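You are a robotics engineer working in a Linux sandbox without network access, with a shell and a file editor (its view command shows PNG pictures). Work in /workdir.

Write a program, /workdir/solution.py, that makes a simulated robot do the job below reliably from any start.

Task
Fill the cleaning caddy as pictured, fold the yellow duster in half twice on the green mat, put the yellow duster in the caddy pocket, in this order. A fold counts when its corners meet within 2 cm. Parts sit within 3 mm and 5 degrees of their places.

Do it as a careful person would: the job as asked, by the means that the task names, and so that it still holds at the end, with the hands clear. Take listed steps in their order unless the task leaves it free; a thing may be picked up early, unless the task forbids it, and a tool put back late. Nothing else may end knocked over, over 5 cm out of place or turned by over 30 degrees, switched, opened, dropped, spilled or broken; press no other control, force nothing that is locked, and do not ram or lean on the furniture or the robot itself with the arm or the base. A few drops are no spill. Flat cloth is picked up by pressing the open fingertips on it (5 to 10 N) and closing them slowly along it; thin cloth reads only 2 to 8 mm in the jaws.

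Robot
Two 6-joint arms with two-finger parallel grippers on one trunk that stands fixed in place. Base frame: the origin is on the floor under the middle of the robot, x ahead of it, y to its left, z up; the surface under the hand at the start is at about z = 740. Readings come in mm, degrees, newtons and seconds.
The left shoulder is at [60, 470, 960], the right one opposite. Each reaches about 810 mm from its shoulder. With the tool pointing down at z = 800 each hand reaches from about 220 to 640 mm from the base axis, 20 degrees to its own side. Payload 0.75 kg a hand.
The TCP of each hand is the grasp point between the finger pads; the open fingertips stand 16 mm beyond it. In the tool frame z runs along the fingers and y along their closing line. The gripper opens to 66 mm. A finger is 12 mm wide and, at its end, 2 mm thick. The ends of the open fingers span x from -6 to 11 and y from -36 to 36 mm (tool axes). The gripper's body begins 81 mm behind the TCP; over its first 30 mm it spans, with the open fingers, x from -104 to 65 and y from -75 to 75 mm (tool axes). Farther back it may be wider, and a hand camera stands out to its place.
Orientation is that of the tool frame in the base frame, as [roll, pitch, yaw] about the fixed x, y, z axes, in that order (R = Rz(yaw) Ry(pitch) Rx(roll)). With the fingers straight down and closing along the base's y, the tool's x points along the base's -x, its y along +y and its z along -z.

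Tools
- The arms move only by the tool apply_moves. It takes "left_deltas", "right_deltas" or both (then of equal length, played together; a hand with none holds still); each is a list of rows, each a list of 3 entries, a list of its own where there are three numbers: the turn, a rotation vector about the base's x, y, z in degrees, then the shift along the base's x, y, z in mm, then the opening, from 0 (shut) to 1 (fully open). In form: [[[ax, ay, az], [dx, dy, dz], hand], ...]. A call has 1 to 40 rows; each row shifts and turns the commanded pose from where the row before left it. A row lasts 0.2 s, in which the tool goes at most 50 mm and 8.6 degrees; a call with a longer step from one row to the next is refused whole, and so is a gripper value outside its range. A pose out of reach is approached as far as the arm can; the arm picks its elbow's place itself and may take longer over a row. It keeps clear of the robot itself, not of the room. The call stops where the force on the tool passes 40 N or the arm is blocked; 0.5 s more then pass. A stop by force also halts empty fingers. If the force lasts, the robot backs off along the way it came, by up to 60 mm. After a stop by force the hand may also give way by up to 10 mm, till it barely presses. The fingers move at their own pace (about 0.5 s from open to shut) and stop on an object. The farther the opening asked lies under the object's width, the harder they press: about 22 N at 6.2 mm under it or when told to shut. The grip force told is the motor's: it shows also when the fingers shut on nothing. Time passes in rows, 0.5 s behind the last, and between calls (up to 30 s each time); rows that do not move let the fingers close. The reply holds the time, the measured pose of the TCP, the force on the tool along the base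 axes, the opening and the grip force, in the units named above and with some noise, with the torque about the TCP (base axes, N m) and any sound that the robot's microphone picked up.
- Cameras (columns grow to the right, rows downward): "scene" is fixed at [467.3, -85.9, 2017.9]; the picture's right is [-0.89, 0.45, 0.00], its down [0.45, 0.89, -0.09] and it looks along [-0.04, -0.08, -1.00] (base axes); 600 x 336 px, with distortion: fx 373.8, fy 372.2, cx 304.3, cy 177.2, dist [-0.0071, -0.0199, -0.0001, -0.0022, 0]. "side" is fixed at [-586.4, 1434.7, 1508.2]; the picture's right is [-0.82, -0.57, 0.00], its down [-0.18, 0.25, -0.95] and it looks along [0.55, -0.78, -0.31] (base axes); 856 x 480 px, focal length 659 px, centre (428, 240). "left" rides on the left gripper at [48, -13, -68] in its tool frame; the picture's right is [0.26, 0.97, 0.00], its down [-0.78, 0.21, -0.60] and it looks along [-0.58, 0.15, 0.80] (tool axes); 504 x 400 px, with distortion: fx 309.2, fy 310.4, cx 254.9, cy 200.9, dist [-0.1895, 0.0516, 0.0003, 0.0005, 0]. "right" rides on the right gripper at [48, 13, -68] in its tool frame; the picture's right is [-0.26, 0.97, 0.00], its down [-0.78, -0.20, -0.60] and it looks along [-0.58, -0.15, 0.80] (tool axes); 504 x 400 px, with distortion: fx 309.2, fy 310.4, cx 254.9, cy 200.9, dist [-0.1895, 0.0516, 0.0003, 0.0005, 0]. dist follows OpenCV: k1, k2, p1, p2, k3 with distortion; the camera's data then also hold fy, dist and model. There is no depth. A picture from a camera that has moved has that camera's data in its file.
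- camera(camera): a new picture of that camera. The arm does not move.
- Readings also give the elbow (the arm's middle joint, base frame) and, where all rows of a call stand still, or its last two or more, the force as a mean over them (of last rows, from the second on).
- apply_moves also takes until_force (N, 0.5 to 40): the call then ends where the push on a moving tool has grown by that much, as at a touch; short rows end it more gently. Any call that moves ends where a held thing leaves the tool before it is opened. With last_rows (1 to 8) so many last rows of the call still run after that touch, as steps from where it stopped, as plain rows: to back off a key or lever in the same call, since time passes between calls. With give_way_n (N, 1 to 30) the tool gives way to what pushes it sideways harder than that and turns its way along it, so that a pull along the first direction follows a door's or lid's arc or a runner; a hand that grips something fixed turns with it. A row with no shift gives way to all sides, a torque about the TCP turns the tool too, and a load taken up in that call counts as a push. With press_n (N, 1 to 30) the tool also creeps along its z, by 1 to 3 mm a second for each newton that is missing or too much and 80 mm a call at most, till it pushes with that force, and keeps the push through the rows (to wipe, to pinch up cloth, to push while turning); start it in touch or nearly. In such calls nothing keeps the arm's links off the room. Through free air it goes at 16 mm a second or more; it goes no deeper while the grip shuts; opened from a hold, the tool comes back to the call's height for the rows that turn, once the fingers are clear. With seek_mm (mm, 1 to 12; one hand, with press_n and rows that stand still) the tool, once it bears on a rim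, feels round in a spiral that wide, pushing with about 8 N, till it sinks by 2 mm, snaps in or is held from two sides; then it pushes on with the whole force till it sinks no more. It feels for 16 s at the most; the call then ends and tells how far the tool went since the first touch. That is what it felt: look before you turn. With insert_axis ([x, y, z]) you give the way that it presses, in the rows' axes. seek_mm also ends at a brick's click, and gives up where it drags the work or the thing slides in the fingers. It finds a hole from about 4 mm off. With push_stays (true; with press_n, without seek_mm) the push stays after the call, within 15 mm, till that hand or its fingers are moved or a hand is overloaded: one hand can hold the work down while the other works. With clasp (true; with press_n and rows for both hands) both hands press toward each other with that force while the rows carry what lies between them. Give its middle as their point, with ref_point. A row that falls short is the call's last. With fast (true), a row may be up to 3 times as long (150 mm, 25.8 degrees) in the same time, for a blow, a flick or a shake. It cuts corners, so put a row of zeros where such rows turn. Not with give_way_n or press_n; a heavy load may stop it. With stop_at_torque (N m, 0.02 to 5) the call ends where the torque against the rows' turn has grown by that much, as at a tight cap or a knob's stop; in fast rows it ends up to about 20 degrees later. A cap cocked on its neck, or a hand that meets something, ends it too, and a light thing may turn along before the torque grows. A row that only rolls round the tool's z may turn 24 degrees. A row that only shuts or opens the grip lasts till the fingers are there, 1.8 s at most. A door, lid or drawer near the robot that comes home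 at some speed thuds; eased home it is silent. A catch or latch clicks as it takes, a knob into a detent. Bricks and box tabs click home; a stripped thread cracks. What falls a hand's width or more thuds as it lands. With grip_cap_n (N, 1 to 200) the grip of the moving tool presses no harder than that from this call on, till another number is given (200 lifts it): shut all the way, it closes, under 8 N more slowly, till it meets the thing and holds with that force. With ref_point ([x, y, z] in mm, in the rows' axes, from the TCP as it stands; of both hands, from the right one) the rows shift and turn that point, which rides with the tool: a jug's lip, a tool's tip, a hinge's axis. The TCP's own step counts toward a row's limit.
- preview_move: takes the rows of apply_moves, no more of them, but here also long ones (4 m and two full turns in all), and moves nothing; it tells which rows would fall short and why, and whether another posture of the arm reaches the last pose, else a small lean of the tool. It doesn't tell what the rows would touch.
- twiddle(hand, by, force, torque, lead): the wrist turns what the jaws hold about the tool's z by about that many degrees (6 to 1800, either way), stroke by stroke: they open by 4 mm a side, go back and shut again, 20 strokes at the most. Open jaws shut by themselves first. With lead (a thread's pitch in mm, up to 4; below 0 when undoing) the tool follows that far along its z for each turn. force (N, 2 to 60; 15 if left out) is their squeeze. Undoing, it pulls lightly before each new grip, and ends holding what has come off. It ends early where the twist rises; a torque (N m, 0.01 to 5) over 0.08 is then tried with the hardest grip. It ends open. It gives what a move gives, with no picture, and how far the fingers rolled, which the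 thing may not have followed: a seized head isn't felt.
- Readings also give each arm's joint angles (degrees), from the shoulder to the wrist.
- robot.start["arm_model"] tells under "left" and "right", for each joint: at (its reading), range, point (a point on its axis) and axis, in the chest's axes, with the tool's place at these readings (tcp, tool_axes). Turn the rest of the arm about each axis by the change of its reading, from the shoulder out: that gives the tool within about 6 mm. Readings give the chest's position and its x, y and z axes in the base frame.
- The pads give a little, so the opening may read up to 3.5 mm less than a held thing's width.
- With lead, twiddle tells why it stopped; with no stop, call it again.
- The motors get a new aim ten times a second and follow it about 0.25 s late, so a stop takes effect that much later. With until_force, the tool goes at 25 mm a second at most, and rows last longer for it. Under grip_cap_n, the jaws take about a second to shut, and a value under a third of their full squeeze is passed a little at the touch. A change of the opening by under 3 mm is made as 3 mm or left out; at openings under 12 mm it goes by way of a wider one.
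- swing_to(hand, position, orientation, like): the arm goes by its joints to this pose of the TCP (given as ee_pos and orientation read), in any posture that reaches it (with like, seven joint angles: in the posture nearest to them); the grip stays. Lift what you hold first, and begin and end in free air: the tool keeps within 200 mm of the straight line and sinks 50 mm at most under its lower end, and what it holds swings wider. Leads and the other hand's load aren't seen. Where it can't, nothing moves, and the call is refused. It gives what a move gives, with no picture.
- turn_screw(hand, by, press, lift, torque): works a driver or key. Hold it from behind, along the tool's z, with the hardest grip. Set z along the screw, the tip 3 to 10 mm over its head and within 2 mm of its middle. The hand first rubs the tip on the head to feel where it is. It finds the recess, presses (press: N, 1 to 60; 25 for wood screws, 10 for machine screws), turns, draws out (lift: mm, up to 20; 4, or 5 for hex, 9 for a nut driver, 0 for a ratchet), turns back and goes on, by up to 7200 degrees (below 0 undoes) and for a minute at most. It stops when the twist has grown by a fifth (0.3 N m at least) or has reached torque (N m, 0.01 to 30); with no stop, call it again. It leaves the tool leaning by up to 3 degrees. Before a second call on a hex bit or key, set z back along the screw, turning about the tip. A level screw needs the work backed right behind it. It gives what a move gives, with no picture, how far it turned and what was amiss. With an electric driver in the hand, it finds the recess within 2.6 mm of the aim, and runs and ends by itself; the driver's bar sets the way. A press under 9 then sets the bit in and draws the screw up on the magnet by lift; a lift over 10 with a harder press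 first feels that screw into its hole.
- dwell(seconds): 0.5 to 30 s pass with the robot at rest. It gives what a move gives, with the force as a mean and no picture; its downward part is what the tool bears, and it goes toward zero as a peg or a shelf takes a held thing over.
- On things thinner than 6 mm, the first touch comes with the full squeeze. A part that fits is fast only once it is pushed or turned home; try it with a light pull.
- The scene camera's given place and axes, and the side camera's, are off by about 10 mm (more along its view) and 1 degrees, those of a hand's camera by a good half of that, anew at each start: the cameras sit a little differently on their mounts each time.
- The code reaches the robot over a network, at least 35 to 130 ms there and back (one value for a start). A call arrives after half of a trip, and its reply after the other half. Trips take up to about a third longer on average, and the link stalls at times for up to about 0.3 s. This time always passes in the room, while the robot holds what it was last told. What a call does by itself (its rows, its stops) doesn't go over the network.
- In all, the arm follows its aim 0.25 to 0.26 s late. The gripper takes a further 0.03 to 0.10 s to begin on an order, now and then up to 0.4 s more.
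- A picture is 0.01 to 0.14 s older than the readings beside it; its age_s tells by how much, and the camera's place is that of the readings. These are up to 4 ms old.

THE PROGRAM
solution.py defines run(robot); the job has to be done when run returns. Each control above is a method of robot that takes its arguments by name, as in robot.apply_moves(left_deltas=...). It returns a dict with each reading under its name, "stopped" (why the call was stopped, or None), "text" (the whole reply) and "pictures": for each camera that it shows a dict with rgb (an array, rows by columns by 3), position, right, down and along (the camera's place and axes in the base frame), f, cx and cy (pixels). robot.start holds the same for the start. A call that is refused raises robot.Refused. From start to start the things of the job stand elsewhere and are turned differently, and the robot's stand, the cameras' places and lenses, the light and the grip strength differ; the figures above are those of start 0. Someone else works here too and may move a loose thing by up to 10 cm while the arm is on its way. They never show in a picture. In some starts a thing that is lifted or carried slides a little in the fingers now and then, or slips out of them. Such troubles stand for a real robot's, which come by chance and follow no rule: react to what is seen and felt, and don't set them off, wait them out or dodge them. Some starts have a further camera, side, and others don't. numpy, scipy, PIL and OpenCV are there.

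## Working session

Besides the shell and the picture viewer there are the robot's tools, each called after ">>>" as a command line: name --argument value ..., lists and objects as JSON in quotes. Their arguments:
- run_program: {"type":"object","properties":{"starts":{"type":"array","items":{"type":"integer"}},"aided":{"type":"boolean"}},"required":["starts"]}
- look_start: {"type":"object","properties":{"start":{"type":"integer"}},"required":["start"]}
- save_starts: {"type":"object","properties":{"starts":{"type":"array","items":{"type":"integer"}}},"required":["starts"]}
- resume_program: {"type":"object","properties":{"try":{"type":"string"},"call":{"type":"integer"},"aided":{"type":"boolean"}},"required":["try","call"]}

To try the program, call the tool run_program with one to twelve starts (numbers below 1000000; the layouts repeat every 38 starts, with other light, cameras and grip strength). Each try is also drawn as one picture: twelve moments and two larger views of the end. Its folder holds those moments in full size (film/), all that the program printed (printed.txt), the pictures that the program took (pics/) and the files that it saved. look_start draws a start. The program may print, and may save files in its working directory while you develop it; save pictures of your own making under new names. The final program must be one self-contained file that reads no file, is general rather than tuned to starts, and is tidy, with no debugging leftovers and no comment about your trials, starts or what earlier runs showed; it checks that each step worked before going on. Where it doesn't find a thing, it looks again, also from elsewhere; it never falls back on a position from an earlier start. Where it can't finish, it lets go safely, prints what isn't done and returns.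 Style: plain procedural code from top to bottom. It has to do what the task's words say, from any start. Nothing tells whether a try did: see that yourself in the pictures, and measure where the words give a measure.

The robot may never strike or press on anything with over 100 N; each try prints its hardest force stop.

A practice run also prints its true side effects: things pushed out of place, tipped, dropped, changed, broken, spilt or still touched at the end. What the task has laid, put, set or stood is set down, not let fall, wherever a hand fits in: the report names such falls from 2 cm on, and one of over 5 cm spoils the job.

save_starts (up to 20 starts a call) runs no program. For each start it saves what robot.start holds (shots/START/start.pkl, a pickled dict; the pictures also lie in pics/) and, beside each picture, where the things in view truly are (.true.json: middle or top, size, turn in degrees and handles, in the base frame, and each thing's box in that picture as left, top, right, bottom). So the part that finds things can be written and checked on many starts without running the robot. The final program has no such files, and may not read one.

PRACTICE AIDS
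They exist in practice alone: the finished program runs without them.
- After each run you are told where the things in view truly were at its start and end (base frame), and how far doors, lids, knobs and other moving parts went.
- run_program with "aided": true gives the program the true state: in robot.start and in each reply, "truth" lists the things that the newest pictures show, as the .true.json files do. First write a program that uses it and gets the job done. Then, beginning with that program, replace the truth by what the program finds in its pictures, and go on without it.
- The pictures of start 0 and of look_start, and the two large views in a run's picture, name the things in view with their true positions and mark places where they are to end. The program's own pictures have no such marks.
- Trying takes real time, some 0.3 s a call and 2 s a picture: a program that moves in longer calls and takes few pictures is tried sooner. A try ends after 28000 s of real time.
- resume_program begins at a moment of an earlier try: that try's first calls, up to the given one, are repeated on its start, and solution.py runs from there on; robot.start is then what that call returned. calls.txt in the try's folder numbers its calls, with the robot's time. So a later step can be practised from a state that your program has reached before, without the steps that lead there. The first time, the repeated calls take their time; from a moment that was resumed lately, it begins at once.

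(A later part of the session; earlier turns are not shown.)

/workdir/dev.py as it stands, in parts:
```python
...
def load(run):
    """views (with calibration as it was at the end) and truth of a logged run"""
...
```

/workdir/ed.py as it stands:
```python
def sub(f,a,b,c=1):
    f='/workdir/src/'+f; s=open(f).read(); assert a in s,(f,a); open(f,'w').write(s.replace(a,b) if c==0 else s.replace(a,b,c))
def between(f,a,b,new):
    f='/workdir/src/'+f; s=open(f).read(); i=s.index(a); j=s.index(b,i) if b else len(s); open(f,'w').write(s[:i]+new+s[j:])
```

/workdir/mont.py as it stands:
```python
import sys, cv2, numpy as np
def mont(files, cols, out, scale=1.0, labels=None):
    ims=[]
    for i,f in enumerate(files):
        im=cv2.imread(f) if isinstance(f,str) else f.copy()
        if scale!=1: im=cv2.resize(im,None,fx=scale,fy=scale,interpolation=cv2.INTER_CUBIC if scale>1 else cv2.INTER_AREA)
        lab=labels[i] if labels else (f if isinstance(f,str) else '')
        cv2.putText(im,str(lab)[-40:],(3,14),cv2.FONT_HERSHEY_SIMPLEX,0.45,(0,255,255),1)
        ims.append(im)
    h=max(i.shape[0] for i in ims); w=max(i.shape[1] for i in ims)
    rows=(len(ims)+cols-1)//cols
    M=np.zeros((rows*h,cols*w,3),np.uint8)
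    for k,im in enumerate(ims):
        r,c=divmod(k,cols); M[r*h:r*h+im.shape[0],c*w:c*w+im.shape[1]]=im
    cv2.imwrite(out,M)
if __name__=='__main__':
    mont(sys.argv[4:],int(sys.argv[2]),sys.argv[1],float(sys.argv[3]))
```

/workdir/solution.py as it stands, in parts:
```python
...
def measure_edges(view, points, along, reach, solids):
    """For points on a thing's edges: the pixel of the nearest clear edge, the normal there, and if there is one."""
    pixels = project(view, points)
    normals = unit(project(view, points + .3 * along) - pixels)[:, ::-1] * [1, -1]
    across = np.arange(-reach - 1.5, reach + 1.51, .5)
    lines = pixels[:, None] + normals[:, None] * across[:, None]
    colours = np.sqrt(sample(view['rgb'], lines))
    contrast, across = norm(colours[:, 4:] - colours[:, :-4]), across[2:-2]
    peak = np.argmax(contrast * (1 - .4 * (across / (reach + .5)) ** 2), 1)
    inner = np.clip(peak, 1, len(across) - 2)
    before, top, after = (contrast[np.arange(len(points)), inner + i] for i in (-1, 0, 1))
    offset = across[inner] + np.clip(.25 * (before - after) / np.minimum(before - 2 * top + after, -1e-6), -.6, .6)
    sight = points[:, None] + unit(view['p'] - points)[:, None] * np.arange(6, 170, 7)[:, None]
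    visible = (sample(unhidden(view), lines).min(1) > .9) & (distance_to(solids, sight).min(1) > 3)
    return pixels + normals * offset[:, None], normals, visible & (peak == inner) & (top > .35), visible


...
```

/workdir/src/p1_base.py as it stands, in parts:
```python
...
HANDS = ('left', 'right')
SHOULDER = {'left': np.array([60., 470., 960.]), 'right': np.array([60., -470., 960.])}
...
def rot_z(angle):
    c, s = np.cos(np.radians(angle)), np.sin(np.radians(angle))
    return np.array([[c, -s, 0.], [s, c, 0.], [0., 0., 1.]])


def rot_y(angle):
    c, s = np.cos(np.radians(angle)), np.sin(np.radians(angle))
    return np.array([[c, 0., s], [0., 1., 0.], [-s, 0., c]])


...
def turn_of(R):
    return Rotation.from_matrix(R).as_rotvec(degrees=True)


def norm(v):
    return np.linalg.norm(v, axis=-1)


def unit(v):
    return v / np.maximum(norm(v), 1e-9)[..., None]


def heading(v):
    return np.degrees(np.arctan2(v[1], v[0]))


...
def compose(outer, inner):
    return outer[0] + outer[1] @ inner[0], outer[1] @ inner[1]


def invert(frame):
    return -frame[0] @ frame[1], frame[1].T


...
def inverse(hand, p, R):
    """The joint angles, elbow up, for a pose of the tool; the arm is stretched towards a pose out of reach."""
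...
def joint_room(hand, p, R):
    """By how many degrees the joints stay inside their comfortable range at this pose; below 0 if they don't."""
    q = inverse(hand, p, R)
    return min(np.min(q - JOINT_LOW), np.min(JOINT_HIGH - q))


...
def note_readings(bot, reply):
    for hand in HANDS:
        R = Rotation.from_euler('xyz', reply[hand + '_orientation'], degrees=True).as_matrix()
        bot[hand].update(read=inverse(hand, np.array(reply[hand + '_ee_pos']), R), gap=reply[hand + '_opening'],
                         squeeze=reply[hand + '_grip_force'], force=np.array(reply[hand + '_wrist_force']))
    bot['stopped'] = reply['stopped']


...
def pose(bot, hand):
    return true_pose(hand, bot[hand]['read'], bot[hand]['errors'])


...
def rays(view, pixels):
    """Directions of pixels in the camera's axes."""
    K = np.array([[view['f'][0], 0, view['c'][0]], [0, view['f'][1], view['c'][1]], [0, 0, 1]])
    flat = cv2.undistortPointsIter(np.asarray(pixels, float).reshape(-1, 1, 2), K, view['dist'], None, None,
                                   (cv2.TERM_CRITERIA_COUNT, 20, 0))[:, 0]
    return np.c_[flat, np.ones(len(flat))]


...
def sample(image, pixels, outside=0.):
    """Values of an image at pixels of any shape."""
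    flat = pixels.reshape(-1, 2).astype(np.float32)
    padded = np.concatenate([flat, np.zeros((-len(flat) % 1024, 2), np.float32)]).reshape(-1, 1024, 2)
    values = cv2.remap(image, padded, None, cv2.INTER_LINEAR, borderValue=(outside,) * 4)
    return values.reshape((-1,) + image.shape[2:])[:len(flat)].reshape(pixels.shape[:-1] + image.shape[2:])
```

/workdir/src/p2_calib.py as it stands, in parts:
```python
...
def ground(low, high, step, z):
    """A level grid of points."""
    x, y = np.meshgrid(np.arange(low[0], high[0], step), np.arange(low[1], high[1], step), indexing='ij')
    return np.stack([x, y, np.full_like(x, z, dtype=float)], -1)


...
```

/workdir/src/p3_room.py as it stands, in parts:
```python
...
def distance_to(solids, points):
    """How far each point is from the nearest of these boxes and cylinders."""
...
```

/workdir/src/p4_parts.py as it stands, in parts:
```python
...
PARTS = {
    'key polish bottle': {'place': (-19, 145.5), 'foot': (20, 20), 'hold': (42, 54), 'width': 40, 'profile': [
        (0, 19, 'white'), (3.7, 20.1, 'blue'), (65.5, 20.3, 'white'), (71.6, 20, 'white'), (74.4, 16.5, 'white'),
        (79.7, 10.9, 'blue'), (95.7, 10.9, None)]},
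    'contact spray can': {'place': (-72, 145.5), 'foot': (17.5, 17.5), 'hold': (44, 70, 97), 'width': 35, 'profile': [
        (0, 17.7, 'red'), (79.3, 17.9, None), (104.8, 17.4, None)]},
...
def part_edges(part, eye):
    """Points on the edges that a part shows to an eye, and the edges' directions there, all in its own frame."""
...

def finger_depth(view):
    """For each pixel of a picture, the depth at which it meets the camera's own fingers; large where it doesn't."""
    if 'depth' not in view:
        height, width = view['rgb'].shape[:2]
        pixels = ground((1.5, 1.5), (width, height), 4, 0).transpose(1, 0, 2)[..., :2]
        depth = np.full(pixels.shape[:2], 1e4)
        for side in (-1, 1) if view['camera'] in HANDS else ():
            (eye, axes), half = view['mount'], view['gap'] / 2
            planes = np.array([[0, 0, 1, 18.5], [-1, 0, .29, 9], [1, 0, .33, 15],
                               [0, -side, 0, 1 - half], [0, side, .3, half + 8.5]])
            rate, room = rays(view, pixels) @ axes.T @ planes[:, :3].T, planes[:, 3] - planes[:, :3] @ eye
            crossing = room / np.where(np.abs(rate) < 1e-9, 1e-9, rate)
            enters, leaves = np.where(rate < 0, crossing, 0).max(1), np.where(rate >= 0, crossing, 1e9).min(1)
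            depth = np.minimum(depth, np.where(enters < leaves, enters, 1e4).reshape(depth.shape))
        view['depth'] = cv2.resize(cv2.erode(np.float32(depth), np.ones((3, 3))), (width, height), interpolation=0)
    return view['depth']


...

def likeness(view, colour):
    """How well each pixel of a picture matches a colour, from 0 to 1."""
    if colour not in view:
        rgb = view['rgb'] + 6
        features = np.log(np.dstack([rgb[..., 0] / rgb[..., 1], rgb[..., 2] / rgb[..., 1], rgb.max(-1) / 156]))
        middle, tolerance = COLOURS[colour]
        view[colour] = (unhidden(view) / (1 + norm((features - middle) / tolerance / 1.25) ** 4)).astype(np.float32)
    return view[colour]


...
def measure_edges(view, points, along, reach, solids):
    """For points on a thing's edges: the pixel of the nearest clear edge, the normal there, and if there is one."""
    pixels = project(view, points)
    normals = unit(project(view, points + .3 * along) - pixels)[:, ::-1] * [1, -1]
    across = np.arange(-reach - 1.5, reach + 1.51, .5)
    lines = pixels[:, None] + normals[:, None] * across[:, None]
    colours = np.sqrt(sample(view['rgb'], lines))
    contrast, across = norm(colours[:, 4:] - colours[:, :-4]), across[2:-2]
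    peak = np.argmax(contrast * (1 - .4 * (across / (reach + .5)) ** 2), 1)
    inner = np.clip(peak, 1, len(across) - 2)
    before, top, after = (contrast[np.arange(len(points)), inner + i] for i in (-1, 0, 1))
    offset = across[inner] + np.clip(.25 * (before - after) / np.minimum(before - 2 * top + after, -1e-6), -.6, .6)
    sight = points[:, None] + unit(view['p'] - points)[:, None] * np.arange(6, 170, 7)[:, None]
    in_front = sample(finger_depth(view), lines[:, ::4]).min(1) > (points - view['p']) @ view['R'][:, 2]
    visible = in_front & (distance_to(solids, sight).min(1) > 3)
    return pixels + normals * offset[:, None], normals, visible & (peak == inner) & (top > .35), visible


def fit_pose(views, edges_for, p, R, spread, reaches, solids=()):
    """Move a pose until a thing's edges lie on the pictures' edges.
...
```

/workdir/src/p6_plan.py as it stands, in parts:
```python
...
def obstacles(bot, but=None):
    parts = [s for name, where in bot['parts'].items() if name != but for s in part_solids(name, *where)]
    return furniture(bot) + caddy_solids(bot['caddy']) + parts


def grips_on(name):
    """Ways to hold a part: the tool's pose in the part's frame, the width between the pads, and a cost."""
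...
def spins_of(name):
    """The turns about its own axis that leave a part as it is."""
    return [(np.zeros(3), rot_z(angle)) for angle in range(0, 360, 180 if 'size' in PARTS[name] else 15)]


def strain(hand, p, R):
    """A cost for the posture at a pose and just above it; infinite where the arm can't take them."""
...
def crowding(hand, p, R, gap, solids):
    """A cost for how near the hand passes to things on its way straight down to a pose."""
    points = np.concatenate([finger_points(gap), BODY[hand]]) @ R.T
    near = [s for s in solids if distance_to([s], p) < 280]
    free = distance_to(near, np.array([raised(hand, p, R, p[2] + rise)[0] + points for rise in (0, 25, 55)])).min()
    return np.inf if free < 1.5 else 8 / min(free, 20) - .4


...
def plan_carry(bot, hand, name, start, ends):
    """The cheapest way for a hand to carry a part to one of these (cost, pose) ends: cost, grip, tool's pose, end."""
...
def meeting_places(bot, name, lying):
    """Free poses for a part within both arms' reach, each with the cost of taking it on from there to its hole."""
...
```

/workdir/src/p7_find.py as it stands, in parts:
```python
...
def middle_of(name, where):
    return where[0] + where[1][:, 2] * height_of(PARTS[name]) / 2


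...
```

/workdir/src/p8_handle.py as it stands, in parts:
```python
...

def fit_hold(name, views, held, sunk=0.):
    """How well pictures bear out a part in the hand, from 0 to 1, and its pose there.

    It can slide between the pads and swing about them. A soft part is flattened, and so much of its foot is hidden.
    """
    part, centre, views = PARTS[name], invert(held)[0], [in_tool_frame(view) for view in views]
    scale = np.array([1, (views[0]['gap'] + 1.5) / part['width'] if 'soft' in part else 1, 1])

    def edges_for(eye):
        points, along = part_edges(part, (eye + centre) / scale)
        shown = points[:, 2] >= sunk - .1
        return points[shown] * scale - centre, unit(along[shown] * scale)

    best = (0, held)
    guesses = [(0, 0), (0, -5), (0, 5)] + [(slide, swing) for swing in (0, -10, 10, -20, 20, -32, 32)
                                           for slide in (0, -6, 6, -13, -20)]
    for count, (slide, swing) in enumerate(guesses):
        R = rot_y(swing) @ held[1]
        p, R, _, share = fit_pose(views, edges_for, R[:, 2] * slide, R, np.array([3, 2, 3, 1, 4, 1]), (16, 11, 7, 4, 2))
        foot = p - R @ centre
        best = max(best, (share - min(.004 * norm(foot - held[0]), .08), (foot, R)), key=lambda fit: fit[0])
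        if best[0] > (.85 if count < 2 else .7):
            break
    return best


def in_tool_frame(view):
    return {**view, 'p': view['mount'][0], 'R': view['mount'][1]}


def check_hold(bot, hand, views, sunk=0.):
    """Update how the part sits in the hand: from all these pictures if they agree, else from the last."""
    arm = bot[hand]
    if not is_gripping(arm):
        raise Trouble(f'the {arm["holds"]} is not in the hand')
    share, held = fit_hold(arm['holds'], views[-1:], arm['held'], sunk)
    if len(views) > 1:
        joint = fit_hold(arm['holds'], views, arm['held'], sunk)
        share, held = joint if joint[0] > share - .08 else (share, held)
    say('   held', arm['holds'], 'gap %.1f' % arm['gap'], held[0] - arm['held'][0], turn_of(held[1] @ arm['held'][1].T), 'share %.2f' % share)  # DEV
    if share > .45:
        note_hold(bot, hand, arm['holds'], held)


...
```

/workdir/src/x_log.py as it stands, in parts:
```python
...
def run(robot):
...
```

View /workdir/v/a.png

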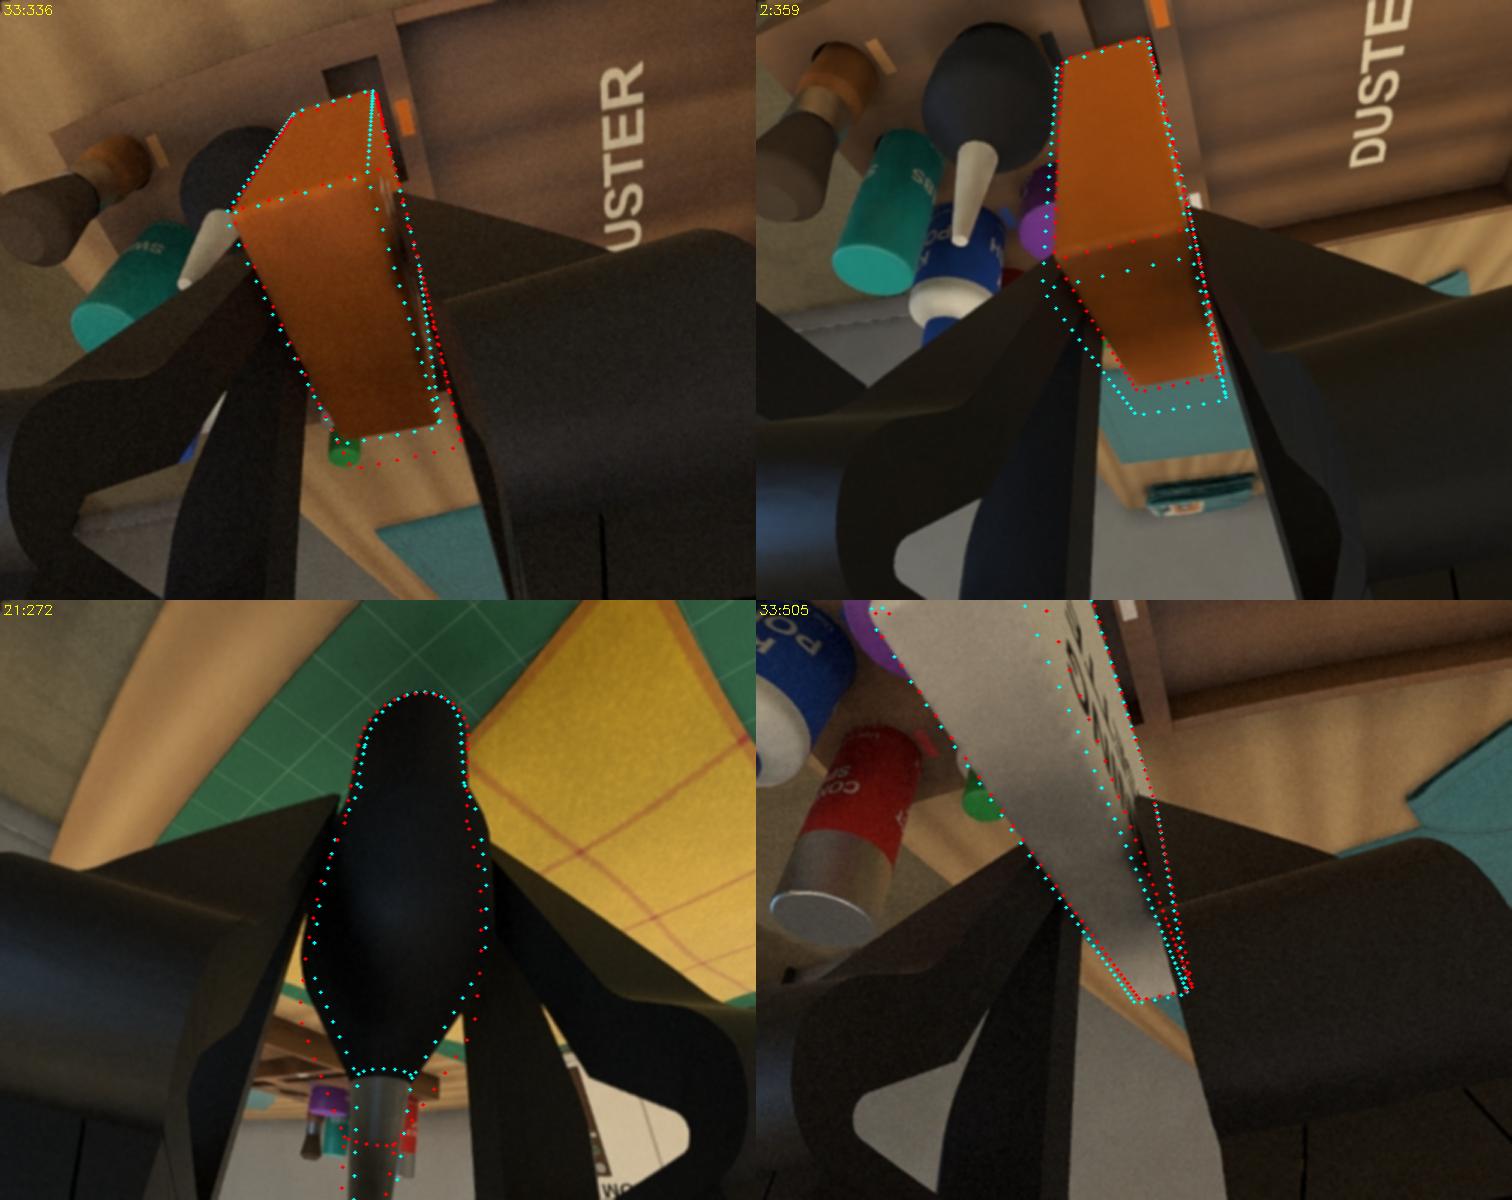

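```bash
cd /workdir && python3 - <<'E'
from ed import *
between('p4_parts.py','def finger_depth(view):','def likeness(',"""def meets_fingers(eye, reaches, gap, margin):
    \"\"\"Whether lines of sight, from an eye in the tool frame and this far, pass through the fingers.\"\"\"
    hit = np.zeros(len(reaches), bool)
    for side in (-1, 1):
        planes = np.array([[0, 0, 1, 16], [-1, 0, .29, 6.5], [1, 0, .33, 12.5],
                           [0, -side, 0, -1.5 - gap / 2], [0, side, .3, gap / 2 + 6]])
        rate, room = reaches @ planes[:, :3].T, planes[:, 3] + margin - planes[:, :3] @ eye
        crossing = room / np.where(np.abs(rate) < 1e-9, 1e-9, rate)
        hit |= np.where(rate < 0, crossing, 0).max(1) < np.where(rate >= 0, np.minimum(crossing, 1), 1).min(1)
    return hit


def unhidden(view):
    \"\"\"1 where a picture shows the room, 0 where it shows the camera's own fingers.\"\"\"
    if 'open' not in view:
        height, width = view['rgb'].shape[:2]
        view['open'] = np.ones((height, width), np.float32)
        if view['camera'] in HANDS:
            pixels = ground((1.5, 1.5), (width, height), 4, 0).transpose(1, 0, 2)[..., :2]
            eye, axes = view['mount']
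            free = ~meets_fingers(eye, 300 * rays(view, pixels) @ axes.T, view['gap'], 2.5)
            view['open'] = cv2.resize(cv2.erode(np.float32(free).reshape(pixels.shape[:2]), np.ones((3, 3))), (width, height))
    return view['open']


""")
sub('p4_parts.py',"""    in_front = sample(finger_depth(view), lines[:, ::4]).min(1) > (points - view['p']) @ view['R'][:, 2]
    visible = in_front & (distance_to(solids, sight).min(1) > 3)
""","""    visible = (sample(unhidden(view), lines).min(1) > .9) & (distance_to(solids, sight).min(1) > 3)
""")
between('p8_handle.py','def fit_hold(','def check_hold(','''def fit_hold(name, views, held, sunk=0.):
    """How well pictures bear out a part in the hand, from 0 to 1, and its pose there.

    It can slide between the pads and swing about them. A soft part is flattened, and so much of its foot is hidden.
    """
    part, centre, gap = PARTS[name], invert(held)[0], views[-1]['gap']
    views = [{**view, 'p': view['mount'][0], 'R': view['mount'][1], 'open': np.ones_like(view['rgb'][..., 0])} for view in views]
    scale = np.array([1, (gap + 1.5) / part['width'] if 'soft' in part else 1, 1])

    def edges_for(eye):
        points, along = part_edges(part, (eye + centre) / scale)
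        sight = (points * scale - centre - eye) @ held[1].T
        shown = (points[:, 2] >= sunk - .1) & ~meets_fingers(views[0]['p'], sight, gap, 0)
        return points[shown] * scale - centre, unit(along[shown] * scale)

    best = (0, held)
    guesses = [(0, 0, 5), (0, 0, 9), (0, 0, 16)] + [(slide, swing, 12) for swing in (0, -5, 5, -11, 11, -20, 20, -32, 32)
                                                    for slide in (0, -4, 4, -8, -13, -20)][1:]
    for count, (slide, swing, reach) in enumerate(guesses):
        R = rot_y(swing) @ held[1]
        reaches = [reach] + [r for r in (11, 7, 4, 3, 2) if r < reach]
        p, R, _, share = fit_pose(views, edges_for, R[:, 2] * slide, R, np.array([3, 2, 3, 1, 4, 1]), reaches)
        foot = p - R @ centre
        best = max(best, (share - min(.006 * norm(foot - held[0]), .08), (foot, R)), key=lambda fit: fit[0])
        if best[0] > (.85 if count < 8 else .75):
            break
    return best


''')
E
python3 t_hold.py wipes cassette blower | cut -c1-260;  python3 t_hold.py polish spray brush swab grease cleaner | tail -1
```

```text
5 2 307 blow l  | 0.86 d0.8 s0 te1 z-0 | 0.86 d0.1 s0 te0 z-0
5 2 322 blow r  | 0.87 d1.5 s-1 te-1 z1 | 0.81 d0.3 s-1 te-0 z2
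5 2 344 wipe l  | 0.75 d3.9 s1 te-1 z-1 | 0.81 d0.4 s0 te-1 z-2
5 2 359 wipe r  | 0.85 d8.7 s1 te1 z0 | 0.93 d0.4 s0 te1 z-0 | 0.82 d0.8 s-1 te-0 z-0 | 0.76 d0.6 s0 te-0 z-0
5 2 392 cass l  | 0.76 d0.7 s-0 te-1 z-0 | 0.77 d0.1 s0 te-1 z-1
5 2 407 cass r  | 0.87 d3.5 s0 te1 z8 | 0.93 d0.3 s-0 te0 z8 | 0.92 d0.4 s-0 te-0 z8 | 0.93 d0.5 s0 te-0 z9 | 0.90 d2.3 s-2 te-0 z9 | 0.95 d0.5 s0 te-0 z9 | 0.90 d2.7 s-1 te-0 z7 | 0.95 d0.6 s1 te-1 z7 | 0.88 d3.6 s-3 te0 z5
5 21 272 blow l  | 0.59 d3.6 s-8 te7 z3 | 0.66 d0.3 s-0 te7 z3
5 21 287 blow r  | 0.87 d1.8 s-0 te-0 z2 | 0.88 d0.2 s-0 te0 z1
5 31 308 blow l  | 0.61 d2.2 s-8 te6 z2 | 0.64 d4.6 s6 te-2 z1
5 31 331 blow r  | 0.89 d1.2 s-0 te-1 z2 | 0.87 d0.1 s0 te0 z3 | 0.85 d0.1 s-0 te0 z2 | 0.84 d0.2 s-0 te-1 z2
5 31 360 wipe l  | 0.75 d5.2 s-2 te3 z5 | 0.82 d0.5 s-0 te-5 z6
5 31 375 wipe r  | 0.86 d1.9 s-0 te-0 z-1 | 0.92 d0.7 s1 te1 z-1 | 0.94 d0.2 s-0 te1 z-1 | 0.90 d0.3 s0 te1 z-0 | 0.85 d0.7 s0 te1 z1 | 0.88 d0.7 s0 te1 z-0
5 31 416 cass l  | 0.97 d1.8 s-0 te-1 z-1 | 0.98 d0.2 s0 te-0 z-2
5 31 431 cass r  | 0.94 d1.5 s1 te1 z1 | 0.91 d0.5 s0 te-1 z1 | 0.88 d0.1 s-0 te-0 z2 | 0.87 d0.3 s0 te-1 z2 | 0.87 d0.5 s-0 te-0 z2 | 0.87 d0.1 s0 te-0 z2 | 0.87 d0.2 s-0 te-1 z1 | 0.87 d0.3 s0 te-1 z2 | 0.88 d0.6 s-1 te1 z2
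5 31 505 cass r  | 0.97 d1.7 s1 te1 z1 | 0.91 d0.4 s-0 te-0 z2 | 0.86 d0.9 s-1 te-0 z2 | 0.87 d0.2 s0 te0 z1 | 0.99 d2.0 s0 te-0 z0 | 0.94 d0.4 s1 te0 z0 | 0.94 d0.1 s1 te-1 z0 | 0.88 d0.3 s0 te-1 z0 | 0.92 d0.7 s-0 te-2 z0
5 31 580 cass r  | 0.96 d2.9 s1 te1 z2 | 0.91 d0.6 s-0 te-2 z2 | 0.92 d2.0 s-0 te0 z1 | 0.89 d0.3 s0 te0 z1 | 0.87 d1.2 s-1 te-0 z1 | 0.87 d0.5 s0 te0 z1 | 0.84 d1.0 s-1 te2 z0 | 0.81 d1.5 s-1 te2 z1 | 0.84 d2.3 s-3 te1 z1
5 31 651 cass r  | 0.97 d2.5 s1 te2 z2 | 0.91 d0.4 s-0 te-1 z2 | 0.92 d0.2 s-0 te-1 z2 | 0.91 d0.5 s-0 te-1 z2 | 0.91 d0.8 s-0 te-0 z1 | 0.90 d0.3 s0 te0 z1
5 33 299 blow r  | 0.85 d1.7 s-2 te1 z1 | 0.75 d0.4 s-1 te-1 z2
5 33 321 wipe l  | 0.90 d1.3 s1 te-0 z0 | 0.89 d0.1 s0 te0 z0
5 33 336 wipe r  | 0.79 d1.8 s-0 te-0 z-1 | 0.75 d0.4 s0 te1 z-1 | 0.79 d9.2 s8 te0 z4 | 0.79 d2.7 s-1 te-0 z3 | 0.77 d1.9 s1 te0 z2 | 0.79 d1.0 s-0 te-0 z2 | 0.76 d0.8 s0 te0 z2 | 0.76 d1.1 s-0 te-0 z3 | 0.83 d1.5 s0 te-0 z2
5 33 422 wipe r  | 0.83 d1.3 s0 te-1 z-1 | 0.71 d1.7 s-0 te-0 z-0 | 0.76 d9.9 s8 te-3 z-4 | 0.74 d5.1 s-2 te-5 z-1 | 0.74 d11.6 s9 te-9 z3 | 0.76 d3.3 s4 te-6 z4 | 0.75 d1.1 s-1 te-7 z5 | 0.75 d5.4 s-1 te-9 z8 | 0.77 d0.6 s0 te-8 z6
5 33 487 cass l  | 0.93 d7.3 s-2 te3 z-1 | 0.88 d0.7 s0 te-3 z-1
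5 33 505 cass r  | 0.88 d3.3 s1 te1 z3 | 0.91 d0.4 s-0 te-1 z3 | 0.81 d6.0 s5 te1 z3 | 0.84 d1.6 s0 te1 z2 | 0.75 d5.9 s5 te-1 z3 | 0.77 d0.5 s-0 te1 z4 | 0.59 d30.3 s32 te4 z6 | 0.68 d1.5 s1 te6 z8 | 0.70 d26.9 s21 te30 z-5
5 33 591 cass r  | 0.87 d1.7 s1 te1 z-1 | 0.87 d0.8 s-1 te1 z-2 | 0.78 d1.7 s1 te0 z-1 | 0.75 d6.2 s7 te-1 z-0 | 0.77 d2.4 s-1 te-1 z-0 | 0.60 d21.9 s18 te1 z-7 | 0.70 d17.4 s-11 te-0 z0 | 0.84 d1.8 s4 te1 z-1 | 0.85 d2.2 s-2 te0 z-1
5 33 661 cass r  | 0.89 d1.9 s-1 te1 z3 | 0.87 d0.4 s-0 te-0 z3 | 0.86 d9.9 s5 te0 z5 | 0.94 d0.1 s0 te-0 z6 | 0.70 d7.8 s8 te0 z7 | 0.77 d2.3 s2 te-0 z2
5 33 726 cass r  | 0.68 d6.2 s-3 te-15 z12 | 0.80 d9.6 s-10 te-4 z7 | 0.85 d2.2 s2 te-4 z8 | 0.91 d9.0 s9 te2 z9 | 0.91 d1.6 s2 te1 z9 | 0.93 d5.5 s6 te0 z8 | 0.89 d1.1 s1 te1 z8 | 0.81 d9.3 s9 te-1 z8 | 0.86 d2.0 s-1 te1 z8
5 33 799 cass r  | 0.78 d4.1 s2 te1 z2 | 0.83 d0.4 s-0 te-1 z3 | 0.75 d4.6 s5 te0 z4 | 0.79 d0.2 s0 te-0 z3 | 0.81 d4.5 s2 te2 z4 | 0.86 d1.2 s1 te-0 z3 | 0.77 d3.8 s4 te0 z4 | 0.80 d1.0 s1 te0 z3 | 0.75 d2.1 s5 te2 z2
5 33 884 cass l  | 0.90 d3.0 s-1 te2 z-1 | 0.87 d5.2 s3 te2 z-3
5 33 899 cass r  | 0.80 d6.4 s-0 te1 z2 | 0.82 d0.8 s-0 te-0 z3 | 0.75 d6.5 s7 te1 z4 | 0.81 d0.6 s-0 te2 z5 | 0.83 d2.2 s1 te1 z5 | 0.81 d0.2 s0 te0 z3 | 0.76 d4.1 s4 te0 z3 | 0.80 d0.6 s0 te-0 z2 | 0.79 d10.1 s5 te4 z10
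151 share [0.69 0.85] tilt [ 0.66  3.92 30.1 ] z [ 2.    7.72 11.88] 0.57s
166 share [0.76 0.85] tilt [0.56 1.05 4.8 ] z [0.63 1.44 2.18] 0.23s
```

```bash
cd /workdir && awk '/== screen wipes/{f=1} f' runs/015_start31/say.txt | grep -v "held\|caddy \[" | cut -c1-200 | head -50; python3 - <<'E'
import pickle,numpy as np
L=pickle.load(open('/workdir/runs/015_start31/log.pkl','rb'))
from dev import *
for e in L:
    if 433<=e['n']<=462:
        T={t['name']:t for t in e['reply'].get('truth',[])}
        k=T.get('cleaning caddy'); c=T.get('cleaning cassette box')
        if k and c:
            b=pickle.loads(e['state']); note_readings(b,e['reply']) if 'left_ee_pos' in e['reply'] else 0
            w=compose(pose(b,'right'),b['right']['held'])
            loc=(np.array(c['centre'])-k['centre'])@rot_z(k['yaw'])-[-40,39.5,0]
            print(e['n'],e['call'],loc,c['yaw']-k['yaw'],c['tilt'],c['foot_top_z'],'| believed',(middle_of('cleaning cassette box',w)-b['caddy'][0])@b['caddy'][1]-[-40,39.5,-13],turn_of(b['caddy'][1].T@w[1]), heading(b['caddy'][1][:,0]),k['yaw'])
E
```

```text
[352 846s] == screen wipes pack
[355 870s]    pin screen wipes pack [417.3 191.9 740.1] n 121 share 0.84 score 0.66 TRUTH [1.2 1. ] tilt 0
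[357 874s]    first [ 1.6 -1.1  0.5]
[357 874s]    grip left screen wipes pack tilt 1 [ 2.5  0.  40. ] off [ 1.6 -1.1  0.5]
[365 889s]    set [346.1  29.7 744. ] off [ 2.3 -1.   4.2] [ 0.1  0.5 11.3]
[370 907s]    pin screen wipes pack [350.   27.2 743.9] n 121 share 0.87 score 0.54 TRUTH [0.4 0.3] tilt 0
[372 910s]    first [-0.2  0.3  1.9]
[372 910s]    grip right screen wipes pack tilt 10 [ 2.5  0.  52.4] off [-0.2  0.3  1.9]
[384 934s]    STUCK [0. 0.] [-0.2  0.8  2.1] [0.4 0.4 2.  2.6] [-0.5  0.4  0.7  1.4] [ 0.5  0.9  3.6 -0.9] [1.  1.  6.4 3.6]
[393 947s]    STUCK [-0.  0.] [0.2 0.5 1.3] [0.5 1.3 1.7 2.1] [-1.2  1.8  1.1  3.3] [-0.   1.4  3.9  2.2]
[403 962s]    IN [ 0.1 -1.5] [0.1 1.4 1. ] [0.7 1.2 1.6 3.1] [-0.7  2.1  1.6  3.8] [ 0.1  1.4  0.6 -2.4] [ 0.6  1.   2.  -1.9]
[404 964s]    down [ 0.6 -0.1  1.4] [ 0.8 -0.4  2.9]
[405 964s]    seated? [ 0.5 -0.5  1.6] tilt 0.4
[407 969s]    END screen wipes pack ([466.0, -402.0, 776.0], 0, 'caddy', [512.0, -458.0, 753.0])
[408 969s]    check screen wipes pack n 86 share 1.00
[408 969s]    seated? [ 0.5  0.  -1.3] tilt 0.3
[408 969s] == cleaning cassette box
[411 980s]    pin cleaning cassette box [473.9 356.  740. ] n 170 share 0.85 score 0.62 TRUTH [1.4 0.2] tilt 0
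[413 984s]    first [2.  0.  0.6]
[413 984s]    grip left cleaning cassette box tilt 0 [ 2.5  0.  42. ] off [2.  0.  0.6]
[421 1001s]    set [370.1  -6.3 744. ] off [ 1.7 -2.2  6.3] [-3.   3.  11.5]
[426 1019s]    pin cleaning cassette box [369.8 -12.6 744. ] n 170 share 0.94 score 0.72 TRUTH [ 0.6 -0.1] tilt 0
[428 1022s]    first [-0.3  1.5  0.9]
[428 1022s]    grip right cleaning cassette box tilt 0 [ 2.5  0.  58. ] off [-0.3  1.5  0.9]
[438 1045s]    STUCK [0. 0.] [0.6 1.5 1. ] [1.  0.5 1.2 2.4] [-0.2  2.3  2.9  6.9]
[446 1058s]    STUCK [-0.  0.] [0.4 1.4 1.1] [0.6 0.3 1.1 1.6] [-0.2  1.9  2.6  6.6]
[454 1073s]    STUCK [ 0.1 -1.5] [0.3 2.  0.7] [0.5 1.5 1.1 1.9] [0.6 2.2 4.4 6.5]
[461 1083s]    STUCK [0.9 1.2] [0.2 1.2 0.1] [1.2 1.5 5.1 7.8]
[466 1091s] caddy score 0.87 [ 512.8 -460.3  766. ] TRUTH [-0.6  1.4] tilt 0
[473 1107s]    STUCK [ 1.2 -0.9] [-0.   0.8  1.1] [0.4 2.5 0.7 1.4] [-1.5  4.1  2.7  7. ]
[480 1119s]    STUCK [-0.3  1.5] [-0.7  0.8  0.9] [4.6 1.3 3.8 2. ]
[488 1133s]    STUCK [-0.8 -1.3] [-0.8  1.5  1.2] [2.3 0.8 1.9 1.6] [-0.1  2.7  3.8  8.7]
[489 1136s] TROUBLE the cleaning cassette box does not go into its hole
[496 1154s]    set [370.1  -6.3 744. ] off [1.1 2.  1.2] [ 1.3 -0.1  4.5]
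[500 1159s]    pin cleaning cassette box [370.4  -6.3 744. ] n 170 share 0.92 score 0.73 TRUTH [ 0.2 -0.9] tilt 0
[502 1163s]    first [-0.6  1.2  1.5]
[502 1163s]    grip right cleaning cassette box tilt 0 [ 2.5  0.  58. ] off [-0.6  1.2  1.5]
[512 1184s]    STUCK [0. 0.] [-0.6  1.6  1.4] [2.3 1.2 2.2 1.7] [1.9 3.4 5.2 8.3]
[520 1199s]    STUCK [-0.  0.] [-0.6 -0.5  1.7] [0.7 2.1 0.8 2.7] [-0.7  4.   3.9  7.6]
[528 1214s]    STUCK [ 0.1 -1.5] [-0.5  2.   1.1] [0.1 1.5 1.5 1.9] [0.5 2.7 4.5 5.9]
[536 1229s]    STUCK [0.9 1.2] [-0.8  2.1  1.6] [2.7 1.4 2.9 2.2] [2.3 3.3 5.  7.1]
[541 1237s] caddy score 0.87 [ 512.9 -460.3  766. ] TRUTH [-0.6  1.4] tilt 0
[548 1251s]    STUCK [ 1.2 -0.9] [-0.2  1.6  1.3] [-0.   0.9  1.1  2.2] [-1.8  2.3  3.   7.2]
[556 1266s]    STUCK [-0.3  1.5] [-1.   0.7  1.3] [2.3 0.7 2.7 1.4] [1.  2.8 5.7 9.6]
[563 1280s]    STUCK [-0.8 -1.3] [-0.4  1.6  0.6] [1.9 1.1 4.6 5.2]
[564 1283s] TROUBLE the cleaning cassette box does not go into its hole
[571 1302s]    set [370.1  -6.3 744. ] off [-1.4  2.9  9.4] [ -7.7 -10.7  13.4]
[575 1308s]    pin cleaning cassette box [370.2  -2.5 744.2] n 170 share 0.52 score 0.61 TRUTH [-6.2 -7.4] tilt 4
[575 1308s]    pin cleaning cassette box [376.9   4.8 744.2] n 170 share 0.86 score 0.73 TRUTH [ 0.9 -0.4] tilt 4
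[577 1313s]    first [-0.2 -0.  -0.2]
433 camera [  0.79  -1.19 107.  ] -180.0 0 [827.0, 893.0] | believed [  1.25  -0.77 106.6 ] [   0.23   -0.23 -179.86] 95.40444369962377 96.0
434 apply_moves [ 0.79 -1.19 60.  ] -180.0 1 [779.0, 847.0] | believed [ 0.8  -1.03 60.28] [   0.18    0.14 -179.83] 95.40444369962377 96.0
435 camera [ 0.79 -1.19 60.  ] -180.0 1 [779.0, 847.0] | believed [ 0.8  -1.03 60.28] [   0.18    0.14 -179.83] 95.40444369962377 96.0
436 apply_moves [ 1.47 -4.28 54.  ] -180.0 11 [772.0, 842.0] | believed [ 2.09 -4.93 54.36] [   4.27   17.13 -178.96] 95.40444369962377 96.0
437 apply_moves [ 1.37 -5.27 47.  ] -180.0 11 [765.0, 835.0] | believed [ 1.01 -5.23 47.55] [   4.13   17.15 -179.08] 95.40444369962377 96.0
438 apply_moves [ 0.16 -7.16 45.  ] -180.0 11 [763.0, 833.0] | believed [-0.07 -7.17 45.27] [ -4.19 -17.44 178.86] 95.40444369962377 96.0
439 apply_moves [ -2.82  -6.85 105.  ] -180.0 11 [823.0, 893.0] | believed [ -2.46  -6.58 105.59] [   4.32   17.41 -178.76] 95.40444369962377 96.0
440 apply_moves [  0.79  -1.19 105.  ] -180.0 1 [824.0, 892.0] | believed [  1.72  -0.57 105.67] [   0.15    0.12 -179.95] 95.40444369962377 96.0
441 camera [  0.79  -1.19 105.  ] -180.0 1 [824.0, 892.0] | believed [  1.72  -0.57 105.67] [   0.15    0.12 -179.95] 95.40444369962377 96.0
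442 apply_moves [ 1.78 -1.3  60.  ] -180.0 1 [779.0, 847.0] | believed [ 1.35 -0.75 60.02] [   0.33   -0.37 -179.98] 95.40444369962377 96.0
443 camera [ 1.78 -1.3  60.  ] -180.0 1 [779.0, 847.0] | believed [ 1.35 -0.75 60.02] [   0.33   -0.37 -179.98] 95.40444369962377 96.0
444 apply_moves [ 2.46 -4.38 54.  ] -180.0 11 [772.0, 842.0] | believed [ 1.92 -4.72 54.46] [   4.2    16.94 -179.11] 95.40444369962377 96.0
445 apply_moves [ 1.37 -5.27 48.  ] -180.0 11 [766.0, 835.0] | believed [ 0.78 -4.95 47.45] [   4.17   16.78 -179.04] 95.40444369962377 96.0
446 apply_moves [ 0.27 -6.16 45.  ] -180.0 11 [763.0, 833.0] | believed [-0.44 -7.14 44.98] [ -4.24 -17.23 178.95] 95.40444369962377 96.0
447 apply_moves [ -1.83  -6.95 106.  ] -180.0 11 [824.0, 894.0] | believed [ -2.23  -6.87 105.6 ] [   4.08   17.38 -178.8 ] 95.40444369962377 96.0
448 apply_moves [  1.89  -0.3  105.  ] -180.0 1 [824.0, 892.0] | believed [  1.18  -0.37 105.51] [   0.24   -0.11 -179.84] 95.40444369962377 96.0
449 camera [  1.89  -0.3  105.  ] -180.0 1 [824.0, 892.0] | believed [  1.18  -0.37 105.51] [   0.24   -0.11 -179.84] 95.40444369962377 96.0
450 apply_moves [ 1.78 -1.3  60.  ] -180.0 1 [779.0, 847.0] | believed [ 1.23 -0.99 59.68] [   0.05   -0.17 -179.97] 95.40444369962377 96.0
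451 camera [ 1.78 -1.3  60.  ] -180.0 1 [779.0, 847.0] | believed [ 1.23 -0.99 59.68] [   0.05   -0.17 -179.97] 95.40444369962377 96.0
452 apply_moves [-5.6  -4.54 55.  ] -178.0 11 [771.0, 844.0] | believed [ 1.2  -4.84 54.09] [ -4.6  -16.59 179.07] 95.40444369962377 96.0
453 apply_moves [-5.6  -4.54 48.  ] -178.0 11 [765.0, 837.0] | believed [ 0.58 -4.96 47.45] [   4.25   16.6  -179.11] 95.40444369962377 96.0
454 apply_moves [-8.   -8.31 48.  ] -177.0 11 [764.0, 837.0] | believed [-1.73 -7.9  46.82] [   4.47   17.17 -178.37] 95.40444369962377 96.0
455 apply_moves [ -9.    -8.21 108.  ] -177.0 11 [825.0, 897.0] | believed [ -2.66  -8.03 107.97] [   4.89   17.16 -178.54] 95.40444369962377 96.0
456 apply_moves [ -5.18  -0.56 107.  ] -179.0 6 [822.0, 898.0] | believed [  1.48  -0.35 105.86] [ -0.48  -0.32 179.97] 95.40444369962377 96.0
457 camera [ -5.18  -0.56 107.  ] -179.0 6 [822.0, 898.0] | believed [  1.48  -0.35 105.86] [ -0.48  -0.32 179.97] 95.40444369962377 96.0
458 apply_moves [-5.18 -0.56 59.  ] -180.0 2 [778.0, 847.0] | believed [ 0.72 -0.4  59.14] [   0.14    0.22 -179.72] 95.40444369962377 96.0
459 camera [-5.18 -0.56 59.  ] -180.0 2 [778.0, 847.0] | believed [ 0.72 -0.4  59.14] [   0.14    0.22 -179.72] 95.40444369962377 96.0
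460 apply_moves [-8.47 -3.23 50.  ] -183.0 11 [767.0, 840.0] | believed [ 1.84 -5.42 53.52] [  -3.92   17.2  -178.86] 95.40444369962377 96.0
461 apply_moves [-8.68 -5.22 48.  ] -183.0 11 [766.0, 837.0] | believed [ 1.96 -6.62 51.45] [  4.25 -16.81 179.09] 95.40444369962377 96.0
462 apply_moves [-9.57 -4.12 94.  ] -183.0 10 [811.0, 883.0] | believed [ 1.83 -5.88 97.1 ] [  4.03 -16.62 178.98] 95.40444369962377 96.0
```

```bash
cd /workdir && cat > t_far.py <<'E'
from dev import *
import time
bot=pickle.load(open('runs/015_start21/bot.pkl','rb'))
n='screen wipes pack'; w=bot['parts'][n]; print(w[0],heading(w[1][:,0]),norm((w[0]-SHOULDER['left'])[:2]),bot['leaflet'][0])
S=obstacles(bot,n)
for g in grips_on(n):
    for sp in spins_of(n):
        t=compose(compose(w,sp),g['at']); r=joint_room('left',*t)
        if r>-3: print(g['width'],g['at'][0],round(np.degrees(np.arccos(-t[1][2,2]))),'room %.1f'%r,inverse('left',*t),strain('left',*t),crowding('left',*t,66,S))
import cProfile,pstats
bot=pickle.loads([e for e in pickle.load(open('runs/015_start2/log.pkl','rb')) if e['n']==336][0]['state']); bot['ground']=pickle.load(open('runs/015_start2/bot.pkl','rb'))['ground']
def f():
    for n in ('screen wipes pack',):
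        ends=meeting_places(bot,n,False)
        for h in HANDS: plan_carry(bot,h,n,bot['parts'][n],ends)
cProfile.run('f()','v/prof'); pstats.Stats('v/prof').sort_stats('cumtime').print_stats(18)
E
python3 t_far.py | cut -c1-170 | grep -v '^$' | head -70
```

```text
[752.34 196.21 740.16] 71.85501312798435 744.513212977394 [646.08 -68.87 740.  ]
50 [ 0.    1.61 29.92] 51 room -2.2 [22.45 73.74 34.   -9.04 21.46 11.19] inf 0.6482696271609237
50 [ 0.    1.61 41.92] 51 room -0.4 [22.45 71.93 35.32 -8.85 21.94 10.99] inf 0.6049191810052302
50 [ 0.    1.61 53.92] 51 room 1.2 [22.45 70.26 36.37 -8.61 22.56 10.74] inf 0.5930138435397877
50 [ 0.    1.32 30.12] 59 room 0.5 [ 22.58  71.04  44.28 -33.79   6.76  35.96] inf 1.3634590158557982
50 [ 0.    1.32 42.12] 59 room 1.2 [ 22.58  69.26  45.53 -31.42   7.22  33.57] inf 0.3640884510967559
50 [ 0.    1.32 54.12] 59 room 1.8 [ 22.58  67.56  46.59 -28.96   7.77  31.09] inf 0.3571857047874163
50 [-5.    1.61 29.92] 51 room -2.1 [21.97 73.58 34.34 -8.08 21.22 10.01] inf 0.8680757864623733
50 [-5.    1.61 41.92] 51 room -0.3 [21.97 71.78 35.64 -7.91 21.71  9.82] inf 0.2428918979547896
50 [-5.    1.61 53.92] 51 room 1.4 [21.97 70.11 36.67 -7.7  22.34  9.59] inf 0.22636970563857184
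50 [-5.    1.32 30.12] 59 room 0.4 [ 22.08  70.93  44.52 -31.32   6.41  33.25] inf 1.3664793582761257
50 [-5.    1.32 42.12] 59 room 0.9 [ 22.08  69.15  45.76 -28.97   6.88  30.89] inf 0.12681073650834995
50 [-5.    1.32 54.12] 59 room 1.5 [ 22.08  67.45  46.81 -26.57   7.46  28.47] inf 0.12352037604143551
50 [-10.     1.61  29.92] 51 room -1.9 [21.48 73.44 34.63 -7.1  21.01  8.8 ] inf 0.6520662379669185
50 [-10.     1.61  41.92] 51 room -0.1 [21.48 71.65 35.92 -6.94 21.51  8.63] inf 0.24068077559761047
50 [-10.     1.61  53.92] 51 room 1.5 [21.48 69.98 36.94 -6.75 22.15  8.42] inf 0.057463419009121885
50 [-10.     1.32  30.12] 59 room 0.1 [ 21.58  70.84  44.73 -28.48   6.09  30.18] inf 1.3695100645546354
50 [-10.     1.32  42.12] 59 room 0.6 [ 21.58  69.05  45.96 -26.21   6.58  27.9 ] inf 0.08429895171860113
50 [-10.     1.32  54.12] 59 room 1.2 [ 21.58  67.36  47.01 -23.91   7.17  25.59] inf 6.221091394198464e-05
Sat Dec 26 01:38:07 2026    v/prof
         3621654 function calls in 13.292 seconds
   Ordered by: cumulative time
   List reduced from 113 to 18 due to restriction <18>
   ncalls  tottime  percall  cumtime  percall filename:lineno(function)
        1    0.000    0.000   13.292   13.292 {built-in method builtins.exec}
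        1    0.000    0.000   13.292   13.292 <string>:1(<module>)
        1    0.000    0.000   13.292   13.292 /workdir/t_far.py:12(f)
       10    0.013    0.001   13.265    1.327 /workdir/src/p6_plan.py:69(plan_carry)
     1582    0.042    0.000   12.917    0.008 /workdir/src/p6_plan.py:56(best_reach)
        1    0.001    0.001   12.149   12.149 /workdir/src/p6_plan.py:97(meeting_places)
     1470    0.206    0.000   11.478    0.008 /workdir/src/p6_plan.py:48(crowding)
    57661    2.934    0.000    9.695    0.000 /workdir/src/p3_room.py:34(distance_to)
   166011    0.275    0.000    3.882    0.000 /workdir/src/p1_base.py:51(norm)
   263429    3.861    0.000    3.861    0.000 {method 'reduce' of 'numpy.ufunc' objects}
    81473    0.082    0.000    2.183    0.000 {method 'max' of 'numpy.ndarray' objects}
    12333    0.719    0.000    1.688    0.000 /workdir/src/p1_base.py:103(inverse)
     1593    0.017    0.000    1.280    0.001 {built-in method builtins.sorted}
     4746    0.012    0.000    1.263    0.000 /workdir/src/p6_plan.py:60(<genexpr>)
     3164    0.029    0.000    1.252    0.000 /workdir/src/p6_plan.py:39(strain)
     1470    0.333    0.000    1.030    0.001 /workdir/src/p3_room.py:11(finger_points)
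```

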